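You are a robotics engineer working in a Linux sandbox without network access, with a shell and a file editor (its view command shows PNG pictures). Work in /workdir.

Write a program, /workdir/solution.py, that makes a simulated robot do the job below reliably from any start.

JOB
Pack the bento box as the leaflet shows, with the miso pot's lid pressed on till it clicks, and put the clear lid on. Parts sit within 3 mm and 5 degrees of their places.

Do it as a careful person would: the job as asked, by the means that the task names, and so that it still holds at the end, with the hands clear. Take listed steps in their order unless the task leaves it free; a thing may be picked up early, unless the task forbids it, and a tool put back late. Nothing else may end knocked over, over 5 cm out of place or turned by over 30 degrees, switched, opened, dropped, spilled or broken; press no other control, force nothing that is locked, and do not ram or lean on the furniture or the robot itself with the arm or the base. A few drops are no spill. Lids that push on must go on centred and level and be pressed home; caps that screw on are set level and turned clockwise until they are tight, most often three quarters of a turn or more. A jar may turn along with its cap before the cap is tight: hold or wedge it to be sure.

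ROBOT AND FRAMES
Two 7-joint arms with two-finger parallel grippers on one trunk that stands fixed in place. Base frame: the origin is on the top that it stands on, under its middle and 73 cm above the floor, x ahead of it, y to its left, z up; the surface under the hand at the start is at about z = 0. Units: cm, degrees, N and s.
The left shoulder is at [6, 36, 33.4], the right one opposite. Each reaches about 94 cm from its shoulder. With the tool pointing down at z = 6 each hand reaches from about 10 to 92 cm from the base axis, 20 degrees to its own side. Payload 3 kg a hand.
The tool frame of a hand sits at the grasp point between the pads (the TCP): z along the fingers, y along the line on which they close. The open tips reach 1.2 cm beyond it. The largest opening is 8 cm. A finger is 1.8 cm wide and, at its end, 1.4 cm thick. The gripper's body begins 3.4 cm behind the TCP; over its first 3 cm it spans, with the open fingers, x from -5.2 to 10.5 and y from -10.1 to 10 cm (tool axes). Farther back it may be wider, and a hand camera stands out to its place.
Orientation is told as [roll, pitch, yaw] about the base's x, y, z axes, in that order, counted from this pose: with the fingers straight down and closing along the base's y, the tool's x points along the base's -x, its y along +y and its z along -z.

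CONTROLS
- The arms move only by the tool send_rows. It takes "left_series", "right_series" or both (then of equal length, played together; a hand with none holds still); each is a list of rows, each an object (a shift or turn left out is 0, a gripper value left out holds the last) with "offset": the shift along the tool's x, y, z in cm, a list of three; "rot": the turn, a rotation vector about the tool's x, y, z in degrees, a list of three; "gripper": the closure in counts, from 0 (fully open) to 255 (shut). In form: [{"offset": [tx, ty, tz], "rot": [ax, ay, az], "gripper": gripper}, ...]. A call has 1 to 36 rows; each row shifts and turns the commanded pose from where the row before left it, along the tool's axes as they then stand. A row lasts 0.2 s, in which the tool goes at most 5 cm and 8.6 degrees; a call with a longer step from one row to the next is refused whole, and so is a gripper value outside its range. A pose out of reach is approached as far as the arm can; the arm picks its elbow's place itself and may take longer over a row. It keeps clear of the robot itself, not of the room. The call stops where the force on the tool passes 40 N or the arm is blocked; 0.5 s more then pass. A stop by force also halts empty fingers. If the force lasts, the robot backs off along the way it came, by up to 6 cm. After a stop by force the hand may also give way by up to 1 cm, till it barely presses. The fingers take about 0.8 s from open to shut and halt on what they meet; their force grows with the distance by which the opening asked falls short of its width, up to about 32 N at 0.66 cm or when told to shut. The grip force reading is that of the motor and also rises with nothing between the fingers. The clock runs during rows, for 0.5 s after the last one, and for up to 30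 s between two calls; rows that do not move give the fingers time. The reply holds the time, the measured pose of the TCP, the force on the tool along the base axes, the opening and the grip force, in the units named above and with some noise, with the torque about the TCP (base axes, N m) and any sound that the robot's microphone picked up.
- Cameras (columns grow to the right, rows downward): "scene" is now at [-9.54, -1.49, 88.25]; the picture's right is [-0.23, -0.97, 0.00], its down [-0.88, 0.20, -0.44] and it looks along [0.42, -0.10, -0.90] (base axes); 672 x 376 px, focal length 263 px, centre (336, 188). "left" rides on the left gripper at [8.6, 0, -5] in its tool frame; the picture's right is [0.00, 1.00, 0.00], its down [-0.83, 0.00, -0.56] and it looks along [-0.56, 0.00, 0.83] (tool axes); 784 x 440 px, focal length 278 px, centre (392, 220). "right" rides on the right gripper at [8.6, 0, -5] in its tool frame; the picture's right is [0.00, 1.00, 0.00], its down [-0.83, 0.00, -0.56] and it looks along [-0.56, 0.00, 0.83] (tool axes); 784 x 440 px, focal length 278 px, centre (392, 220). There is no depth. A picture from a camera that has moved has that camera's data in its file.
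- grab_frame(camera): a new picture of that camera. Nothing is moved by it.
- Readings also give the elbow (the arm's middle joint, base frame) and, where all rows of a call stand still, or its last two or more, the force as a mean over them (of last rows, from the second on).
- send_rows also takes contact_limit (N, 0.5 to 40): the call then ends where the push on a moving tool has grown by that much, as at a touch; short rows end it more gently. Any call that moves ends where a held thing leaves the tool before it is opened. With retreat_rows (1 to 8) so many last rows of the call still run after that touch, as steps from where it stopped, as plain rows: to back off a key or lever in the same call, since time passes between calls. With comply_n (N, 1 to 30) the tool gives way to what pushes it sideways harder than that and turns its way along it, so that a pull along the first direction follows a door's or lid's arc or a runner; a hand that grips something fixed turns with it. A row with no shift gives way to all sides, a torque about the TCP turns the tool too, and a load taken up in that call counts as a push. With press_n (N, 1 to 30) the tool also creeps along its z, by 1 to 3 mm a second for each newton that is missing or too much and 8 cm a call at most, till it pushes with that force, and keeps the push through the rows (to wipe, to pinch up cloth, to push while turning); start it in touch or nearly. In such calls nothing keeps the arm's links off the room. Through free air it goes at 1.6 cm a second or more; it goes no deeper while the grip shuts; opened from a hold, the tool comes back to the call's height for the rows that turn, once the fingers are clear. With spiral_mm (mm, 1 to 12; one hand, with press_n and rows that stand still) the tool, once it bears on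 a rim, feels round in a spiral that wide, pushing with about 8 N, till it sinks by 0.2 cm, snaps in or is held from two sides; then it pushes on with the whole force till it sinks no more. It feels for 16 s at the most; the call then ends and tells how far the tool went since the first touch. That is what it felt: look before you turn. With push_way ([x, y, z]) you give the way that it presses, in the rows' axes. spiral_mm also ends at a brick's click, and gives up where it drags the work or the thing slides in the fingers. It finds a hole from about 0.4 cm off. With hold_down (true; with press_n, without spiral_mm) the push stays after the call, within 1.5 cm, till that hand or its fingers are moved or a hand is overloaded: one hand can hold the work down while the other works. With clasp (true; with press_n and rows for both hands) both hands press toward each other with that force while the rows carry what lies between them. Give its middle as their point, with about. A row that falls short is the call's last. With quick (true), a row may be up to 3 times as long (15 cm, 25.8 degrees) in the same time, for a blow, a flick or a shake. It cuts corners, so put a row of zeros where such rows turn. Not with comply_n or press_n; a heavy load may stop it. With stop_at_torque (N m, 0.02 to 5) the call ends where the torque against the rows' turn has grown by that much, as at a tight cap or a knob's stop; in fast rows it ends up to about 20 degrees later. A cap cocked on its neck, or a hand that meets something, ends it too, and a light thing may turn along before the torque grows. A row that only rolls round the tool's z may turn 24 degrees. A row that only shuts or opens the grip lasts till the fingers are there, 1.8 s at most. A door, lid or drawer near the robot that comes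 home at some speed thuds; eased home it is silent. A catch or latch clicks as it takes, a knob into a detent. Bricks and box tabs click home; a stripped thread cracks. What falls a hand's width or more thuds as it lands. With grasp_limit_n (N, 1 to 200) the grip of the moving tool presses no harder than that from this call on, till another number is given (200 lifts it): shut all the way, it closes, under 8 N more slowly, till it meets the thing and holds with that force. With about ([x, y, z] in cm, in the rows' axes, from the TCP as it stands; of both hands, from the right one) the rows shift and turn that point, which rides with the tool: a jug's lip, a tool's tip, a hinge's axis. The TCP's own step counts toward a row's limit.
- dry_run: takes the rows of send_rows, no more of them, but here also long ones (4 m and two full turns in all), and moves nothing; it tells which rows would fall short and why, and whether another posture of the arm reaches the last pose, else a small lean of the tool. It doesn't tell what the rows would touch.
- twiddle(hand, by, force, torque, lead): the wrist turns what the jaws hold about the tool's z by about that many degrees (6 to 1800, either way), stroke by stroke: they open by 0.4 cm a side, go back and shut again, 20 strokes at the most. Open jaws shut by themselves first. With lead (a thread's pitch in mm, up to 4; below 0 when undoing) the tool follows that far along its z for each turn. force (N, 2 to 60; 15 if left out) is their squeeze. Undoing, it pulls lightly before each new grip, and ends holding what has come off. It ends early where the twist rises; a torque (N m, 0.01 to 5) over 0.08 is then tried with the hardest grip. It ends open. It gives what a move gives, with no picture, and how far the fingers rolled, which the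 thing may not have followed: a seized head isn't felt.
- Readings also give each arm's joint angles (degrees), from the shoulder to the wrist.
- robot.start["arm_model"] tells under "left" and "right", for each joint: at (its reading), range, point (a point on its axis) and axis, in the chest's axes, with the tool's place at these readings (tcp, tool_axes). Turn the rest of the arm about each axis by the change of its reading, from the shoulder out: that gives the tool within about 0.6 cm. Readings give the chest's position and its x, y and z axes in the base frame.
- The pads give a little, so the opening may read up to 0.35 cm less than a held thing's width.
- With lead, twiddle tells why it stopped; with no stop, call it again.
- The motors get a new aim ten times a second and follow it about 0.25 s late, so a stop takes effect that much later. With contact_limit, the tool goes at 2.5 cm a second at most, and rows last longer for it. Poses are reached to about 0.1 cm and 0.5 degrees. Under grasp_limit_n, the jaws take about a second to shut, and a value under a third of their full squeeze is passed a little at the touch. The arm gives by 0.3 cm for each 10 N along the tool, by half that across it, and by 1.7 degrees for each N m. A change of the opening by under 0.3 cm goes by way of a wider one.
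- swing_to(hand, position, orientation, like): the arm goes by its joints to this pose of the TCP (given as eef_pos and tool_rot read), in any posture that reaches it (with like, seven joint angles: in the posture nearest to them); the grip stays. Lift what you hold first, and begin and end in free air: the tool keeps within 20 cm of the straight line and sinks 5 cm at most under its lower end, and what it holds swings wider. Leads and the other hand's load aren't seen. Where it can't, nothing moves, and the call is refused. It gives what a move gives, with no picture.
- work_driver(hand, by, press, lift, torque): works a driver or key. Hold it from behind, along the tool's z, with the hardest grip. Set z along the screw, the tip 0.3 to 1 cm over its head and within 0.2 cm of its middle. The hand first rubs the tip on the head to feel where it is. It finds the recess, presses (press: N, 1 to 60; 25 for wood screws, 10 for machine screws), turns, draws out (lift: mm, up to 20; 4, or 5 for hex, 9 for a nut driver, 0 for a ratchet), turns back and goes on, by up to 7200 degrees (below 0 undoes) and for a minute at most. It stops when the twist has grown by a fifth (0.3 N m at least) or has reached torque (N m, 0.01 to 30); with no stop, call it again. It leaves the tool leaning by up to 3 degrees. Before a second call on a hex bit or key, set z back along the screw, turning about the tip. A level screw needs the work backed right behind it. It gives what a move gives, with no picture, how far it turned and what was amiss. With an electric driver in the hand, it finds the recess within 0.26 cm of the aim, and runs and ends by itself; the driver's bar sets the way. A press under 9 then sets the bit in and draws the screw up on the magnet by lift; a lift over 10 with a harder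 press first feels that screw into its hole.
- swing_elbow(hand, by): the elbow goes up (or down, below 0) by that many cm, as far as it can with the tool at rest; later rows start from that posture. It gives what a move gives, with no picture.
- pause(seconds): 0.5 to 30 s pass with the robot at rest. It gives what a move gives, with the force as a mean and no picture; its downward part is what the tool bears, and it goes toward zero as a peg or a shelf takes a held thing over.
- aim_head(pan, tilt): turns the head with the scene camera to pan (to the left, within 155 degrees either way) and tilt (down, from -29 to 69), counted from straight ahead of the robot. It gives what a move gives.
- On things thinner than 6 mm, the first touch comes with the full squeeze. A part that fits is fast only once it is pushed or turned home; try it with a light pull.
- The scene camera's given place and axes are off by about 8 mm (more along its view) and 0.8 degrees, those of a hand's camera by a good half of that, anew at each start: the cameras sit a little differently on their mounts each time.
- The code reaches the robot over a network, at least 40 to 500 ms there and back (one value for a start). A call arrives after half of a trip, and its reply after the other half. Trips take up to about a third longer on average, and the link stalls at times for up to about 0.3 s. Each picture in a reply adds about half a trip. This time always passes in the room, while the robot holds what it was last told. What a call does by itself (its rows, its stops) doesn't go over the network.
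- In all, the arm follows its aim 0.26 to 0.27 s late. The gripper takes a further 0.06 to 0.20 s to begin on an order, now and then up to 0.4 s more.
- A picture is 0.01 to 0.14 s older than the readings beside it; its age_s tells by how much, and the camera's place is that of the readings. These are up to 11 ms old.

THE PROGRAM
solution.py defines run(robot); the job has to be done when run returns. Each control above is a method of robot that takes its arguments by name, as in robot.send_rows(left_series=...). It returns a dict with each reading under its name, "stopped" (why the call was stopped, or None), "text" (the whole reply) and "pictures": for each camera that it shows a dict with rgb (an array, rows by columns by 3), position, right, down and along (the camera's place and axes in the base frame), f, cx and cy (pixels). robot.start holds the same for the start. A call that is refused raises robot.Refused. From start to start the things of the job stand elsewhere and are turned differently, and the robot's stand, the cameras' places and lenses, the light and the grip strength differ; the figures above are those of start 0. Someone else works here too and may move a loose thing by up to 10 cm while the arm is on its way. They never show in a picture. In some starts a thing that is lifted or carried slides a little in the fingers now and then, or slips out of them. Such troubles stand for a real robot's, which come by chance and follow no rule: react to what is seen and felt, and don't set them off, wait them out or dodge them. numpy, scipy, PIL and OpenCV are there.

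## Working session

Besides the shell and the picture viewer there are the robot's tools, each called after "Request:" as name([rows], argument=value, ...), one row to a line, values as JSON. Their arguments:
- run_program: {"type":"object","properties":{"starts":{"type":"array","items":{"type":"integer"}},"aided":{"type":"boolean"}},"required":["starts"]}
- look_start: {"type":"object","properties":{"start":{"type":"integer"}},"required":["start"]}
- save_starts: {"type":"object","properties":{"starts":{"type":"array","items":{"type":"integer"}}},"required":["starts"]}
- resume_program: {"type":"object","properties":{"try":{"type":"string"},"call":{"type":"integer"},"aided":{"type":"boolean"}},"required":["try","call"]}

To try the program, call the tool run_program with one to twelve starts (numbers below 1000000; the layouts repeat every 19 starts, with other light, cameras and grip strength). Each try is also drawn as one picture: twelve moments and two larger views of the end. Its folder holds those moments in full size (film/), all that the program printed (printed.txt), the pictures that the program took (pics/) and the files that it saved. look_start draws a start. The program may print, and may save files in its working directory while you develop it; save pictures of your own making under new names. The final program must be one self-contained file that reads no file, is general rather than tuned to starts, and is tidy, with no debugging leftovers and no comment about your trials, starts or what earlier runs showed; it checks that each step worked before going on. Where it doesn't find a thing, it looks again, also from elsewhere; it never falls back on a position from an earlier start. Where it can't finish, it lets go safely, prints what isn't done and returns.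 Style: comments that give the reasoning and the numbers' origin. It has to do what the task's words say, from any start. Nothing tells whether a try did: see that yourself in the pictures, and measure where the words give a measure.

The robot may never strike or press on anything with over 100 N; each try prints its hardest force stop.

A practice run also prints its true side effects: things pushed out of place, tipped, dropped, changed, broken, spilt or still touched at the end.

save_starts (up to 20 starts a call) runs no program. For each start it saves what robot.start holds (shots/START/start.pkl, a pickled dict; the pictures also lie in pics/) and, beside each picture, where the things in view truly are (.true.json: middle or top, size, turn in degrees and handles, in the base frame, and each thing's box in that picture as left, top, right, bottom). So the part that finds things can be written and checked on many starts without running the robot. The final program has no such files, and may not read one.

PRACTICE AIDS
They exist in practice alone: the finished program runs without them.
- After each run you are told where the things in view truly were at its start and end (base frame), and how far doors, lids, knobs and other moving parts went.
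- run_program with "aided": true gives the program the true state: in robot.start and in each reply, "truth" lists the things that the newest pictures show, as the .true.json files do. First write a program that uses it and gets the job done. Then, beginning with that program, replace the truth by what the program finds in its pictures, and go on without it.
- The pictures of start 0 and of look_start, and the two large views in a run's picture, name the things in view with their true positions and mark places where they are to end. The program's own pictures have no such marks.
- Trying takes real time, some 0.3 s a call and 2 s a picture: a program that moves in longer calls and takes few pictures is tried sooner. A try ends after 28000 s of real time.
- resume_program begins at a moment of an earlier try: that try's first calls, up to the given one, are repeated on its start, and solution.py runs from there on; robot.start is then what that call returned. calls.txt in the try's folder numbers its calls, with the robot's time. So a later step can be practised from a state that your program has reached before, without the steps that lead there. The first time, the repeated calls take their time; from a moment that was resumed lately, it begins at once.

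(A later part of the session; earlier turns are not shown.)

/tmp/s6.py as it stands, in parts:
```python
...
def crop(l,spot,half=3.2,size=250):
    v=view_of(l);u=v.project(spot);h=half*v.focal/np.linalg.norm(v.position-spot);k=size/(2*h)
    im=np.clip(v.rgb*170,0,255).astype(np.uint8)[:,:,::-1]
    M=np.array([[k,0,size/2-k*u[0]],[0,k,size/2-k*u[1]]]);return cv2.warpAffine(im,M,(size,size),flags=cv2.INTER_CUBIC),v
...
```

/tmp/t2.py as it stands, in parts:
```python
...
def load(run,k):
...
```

View /workdir/view/end060.png

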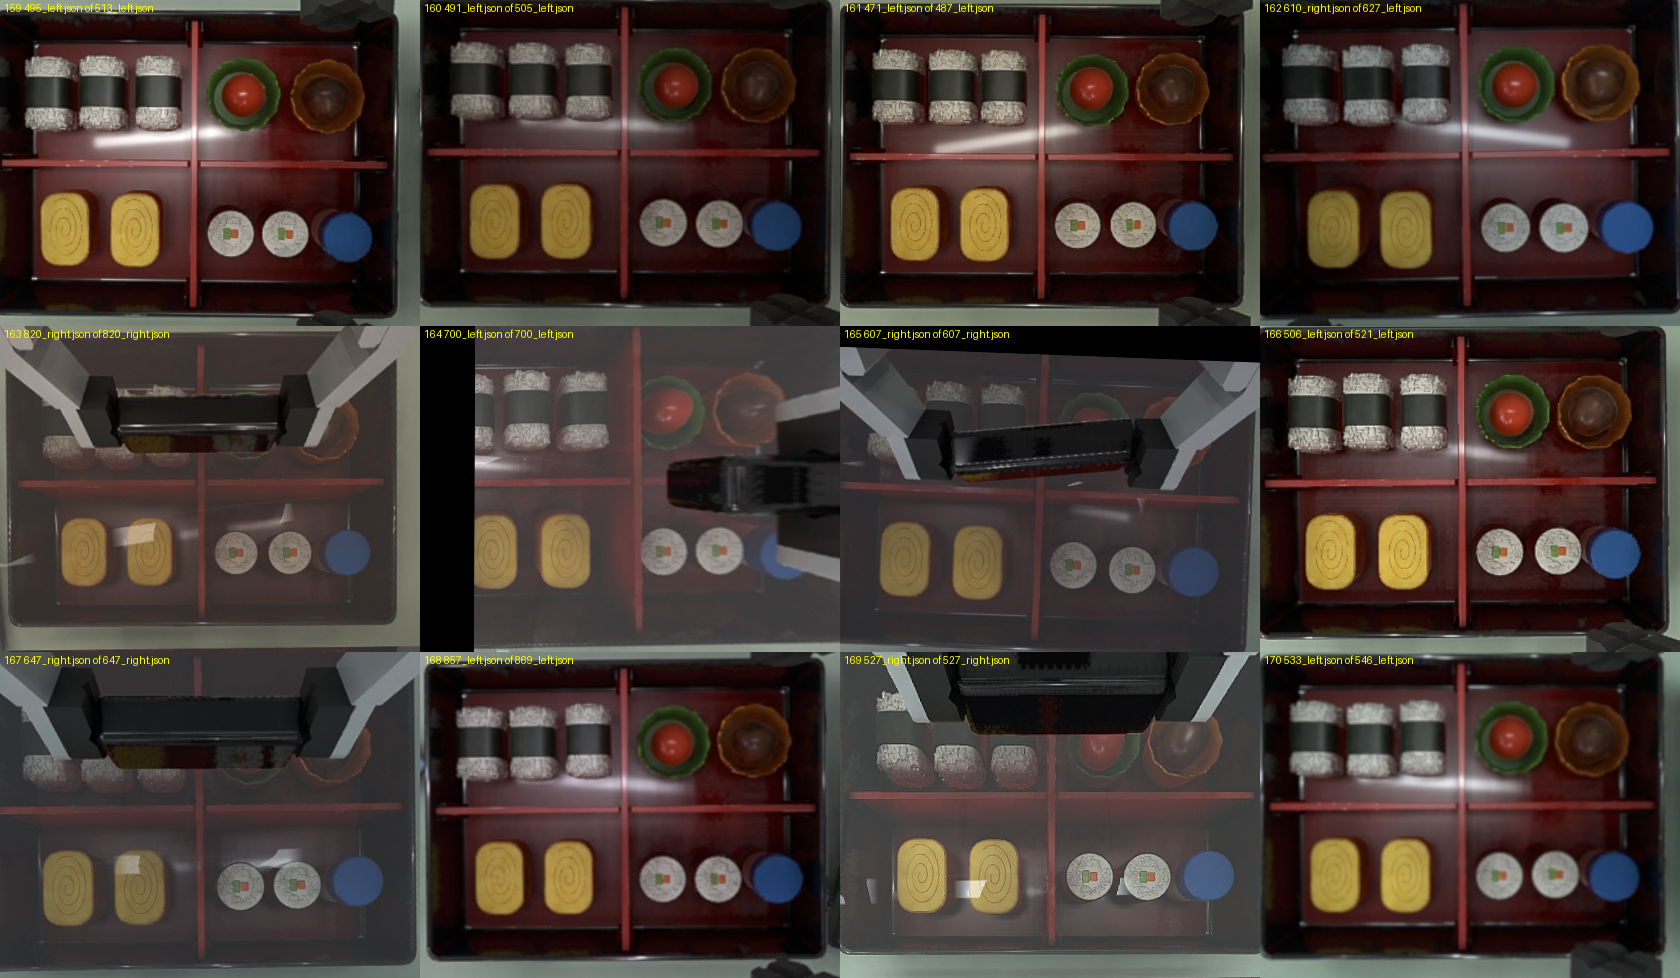

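```bash
cd /workdir && for s in $(seq 159 170); do python3 - $s <<'E'
import sys
s=sys.argv[1];L=[l.split() for l in open(f'/workdir/runs/060_start{s}/calls.txt')]
t=[float(l[1]) for l in L];gaps=[(round(t[i]),round(t[i]-t[i-1])) for i in range(1,len(t)) if t[i]-t[i-1]>11]
print(s,len(L),'long waits (at, s):',gaps)
E
done; sed -n '/def examine/,/def top_up/p' solution.py
```

```text
159 482 long waits (at, s): [(50, 12)]
160 473 long waits (at, s): [(51, 12)]
161 457 long waits (at, s): [(50, 12)]
162 589 long waits (at, s): [(56, 13)]
163 780 long waits (at, s): [(51, 13)]
164 661 long waits (at, s): [(57, 13)]
165 576 long waits (at, s): [(49, 12)]
166 487 long waits (at, s): [(55, 13)]
167 610 long waits (at, s): [(60, 13), (930, 12)]
168 828 long waits (at, s): [(50, 13), (679, 17), (719, 17)]
169 495 long waits (at, s): [(51, 14)]
170 515 long waits (at, s): [(49, 13)]
    def examine(self, thing, near):
        """Looks all round a place for a thing that may lie anyhow. Tells whether it is there."""
        part = thing.part
        for radius in (12, 5) if part.large else (6, 3):
            views = self.look_round(near, 32 if part.large else 18)
            # A fall may have pushed the neighbours about.
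            for other in self.things:
                if not (other is thing or other.tumbled or other.part.large) and apart(other.pose, near) < 8:
                    self.see(views[0], other, 2.5)
            clues = self.clues(views, thing)
            score, pose = best_pose(clues, part, near, radius)
            aside, near = apart(near, middle_of(part, pose)), middle_of(part, pose)
            if score < FAINT.get(part, 0.55):
                return False
            if aside < radius / 2:
                break
        expected = frame(thing.pose)[:3, 2]
        thing.seen_at(self.standing(clues, part, pose))
        if part in MARKED and tilt(thing.pose) < 40:
            # A marked face comes to 4 % or more, a plain one to 2.5 % at most.
            upright = (np.median([markings(view, part, thing.pose) for view in views]) > 0.032) == MARKED[part]
        else:
            # On its side it hides both faces; a wrong guess shows once it has been stood up.
            upright = part not in MARKED or frame(pose)[:3, 2] @ expected > 0
        if not upright:
            thing.pose = rolled(part, thing.pose, 180)
        elif part is RICE and not (thing.tumbled or self.top_up(thing)):
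            # Turned on by a quarter each time, it comes to the right side within three goes.
            thing.pose = rolled(part, thing.pose, 90, 'y')
        thing.fallen |= thing.tumbled
        return True

    def top_up(self, roll):
```

```bash
cd /workdir && python3 - <<'E'
import glob,json,numpy as np
from PIL import Image,ImageDraw
tiles=[]
for s in range(159,171):
    fs=sorted(glob.glob(f'runs/060_start{s}/pics/*_right.json')+glob.glob(f'runs/060_start{s}/pics/*_left.json'))
    J=[json.load(open(f)) for f in fs];P=np.array([j['position'] for j in J]);hits=[];i=0
    while i<len(fs)-3:
        z=P[i,2];d=np.hypot(*(P[i+1:i+4,:2]-P[i,:2]).T)
        if np.ptp(P[i:i+4,2])<2.5 and (abs(d-0.55*z)<0.2*z).all() and i>12: hits.append(i);i+=4
        else: i+=1
    print(s,[(fs[i].split('/')[-1][:3],P[i].round().tolist()) for i in hits])
    for i in hits:
        t=Image.open(fs[i][:-5]+'.png').convert('RGB').crop((212,90,572,350));ImageDraw.Draw(t).text((4,2),f'{s} {fs[i].split("/")[-1][:3]}',fill='yellow');tiles.append(t)
n=len(tiles);c=5;W=Image.new('RGB',(360*c,260*((n+c-1)//c)))
for k,t in enumerate(tiles): W.paste(t,(360*(k%c),260*(k//c)))
W.save('view/drops060.png');print(n)
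E
```

```text
159 []
160 []
161 []
162 []
163 [('140', [33.0, 6.0, 18.0]), ('264', [43.0, 27.0, 18.0]), ('330', [42.0, 7.0, 18.0]), ('514', [26.0, 20.0, 18.0])]
164 []
165 []
166 []
167 [('269', [38.0, -2.0, 18.0]), ('304', [42.0, 19.0, 18.0])]
168 [('370', [32.0, 8.0, 18.0]), ('379', [34.0, 14.0, 18.0]), ('472', [34.0, -12.0, 18.0]), ('502', [38.0, -13.0, 18.0]), ('520', [38.0, -11.0, 18.0])]
169 []
170 []
11
```

View /workdir/view/drops060.png

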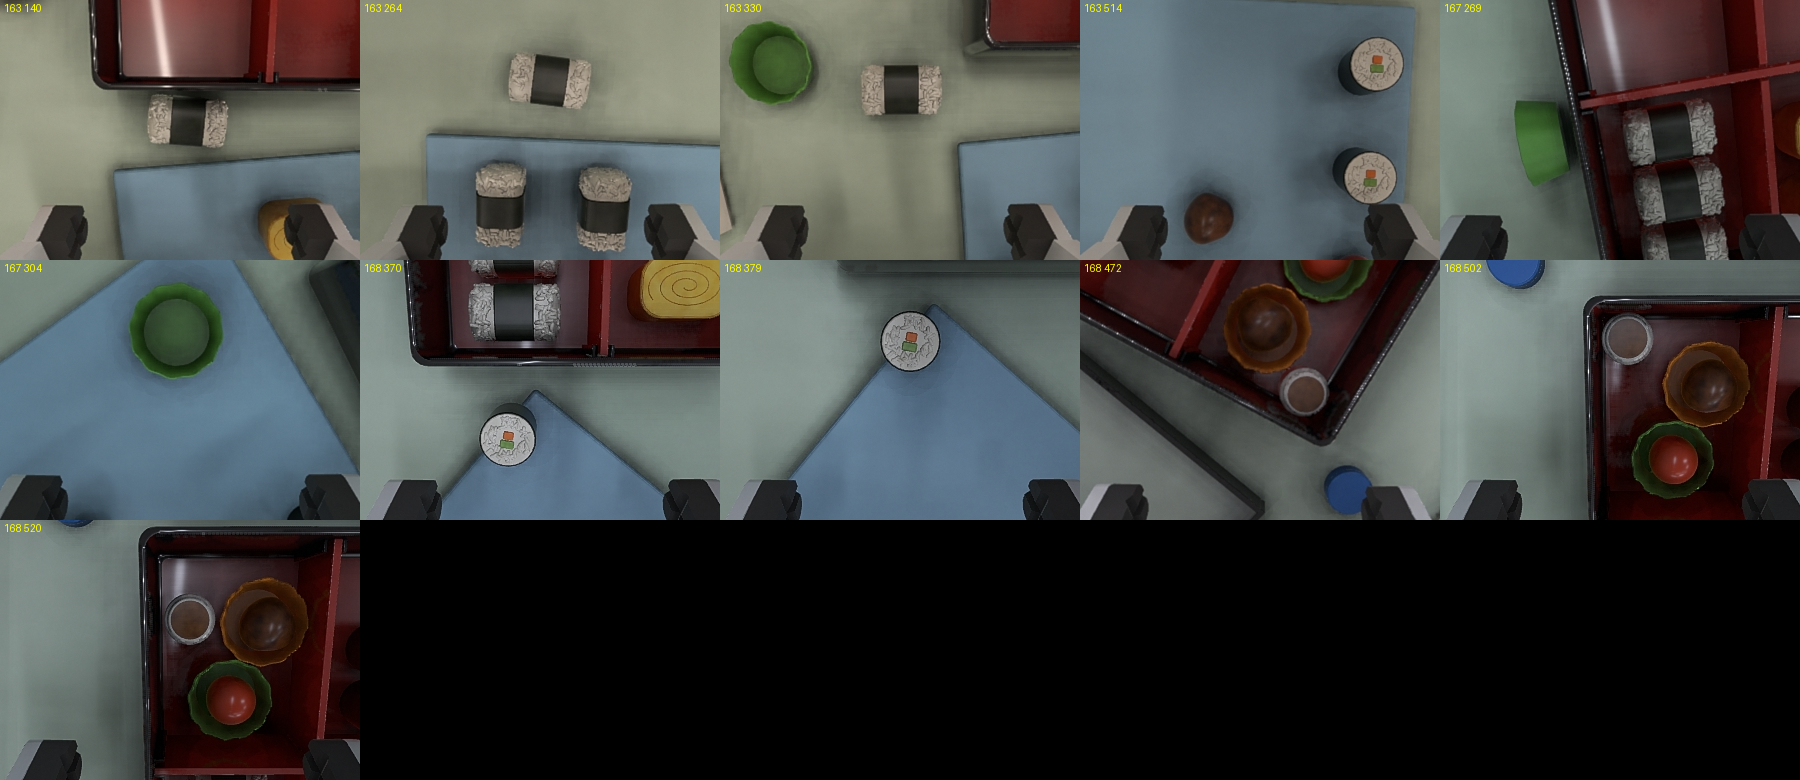

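```bash
cd /workdir && cmp solution.py runs/060_start170/solution.py && echo final_in_place; grep -nE "^(import|from) " solution.py; grep -niE "open\(|pickle|truth|DEV|TODO|start [0-9]|trial|earlier run" solution.py | head; grep -n "print(" solution.py
```

```text
final_in_place
2:import warnings
3:from collections import namedtuple
4:from dataclasses import dataclass
5:from itertools import compress, islice, product
7:import cv2
8:import numpy as np
9:from scipy.ndimage import gaussian_filter1d, minimum_filter1d
10:from scipy.optimize import least_squares
11:from scipy.spatial.distance import cdist
12:from scipy.spatial.transform import Rotation
2785:            print(f'Stopped: {trouble}.')
2787:        print(f'Not done: {", ".join(part.name for part, _ in packer.pending())}.')
```

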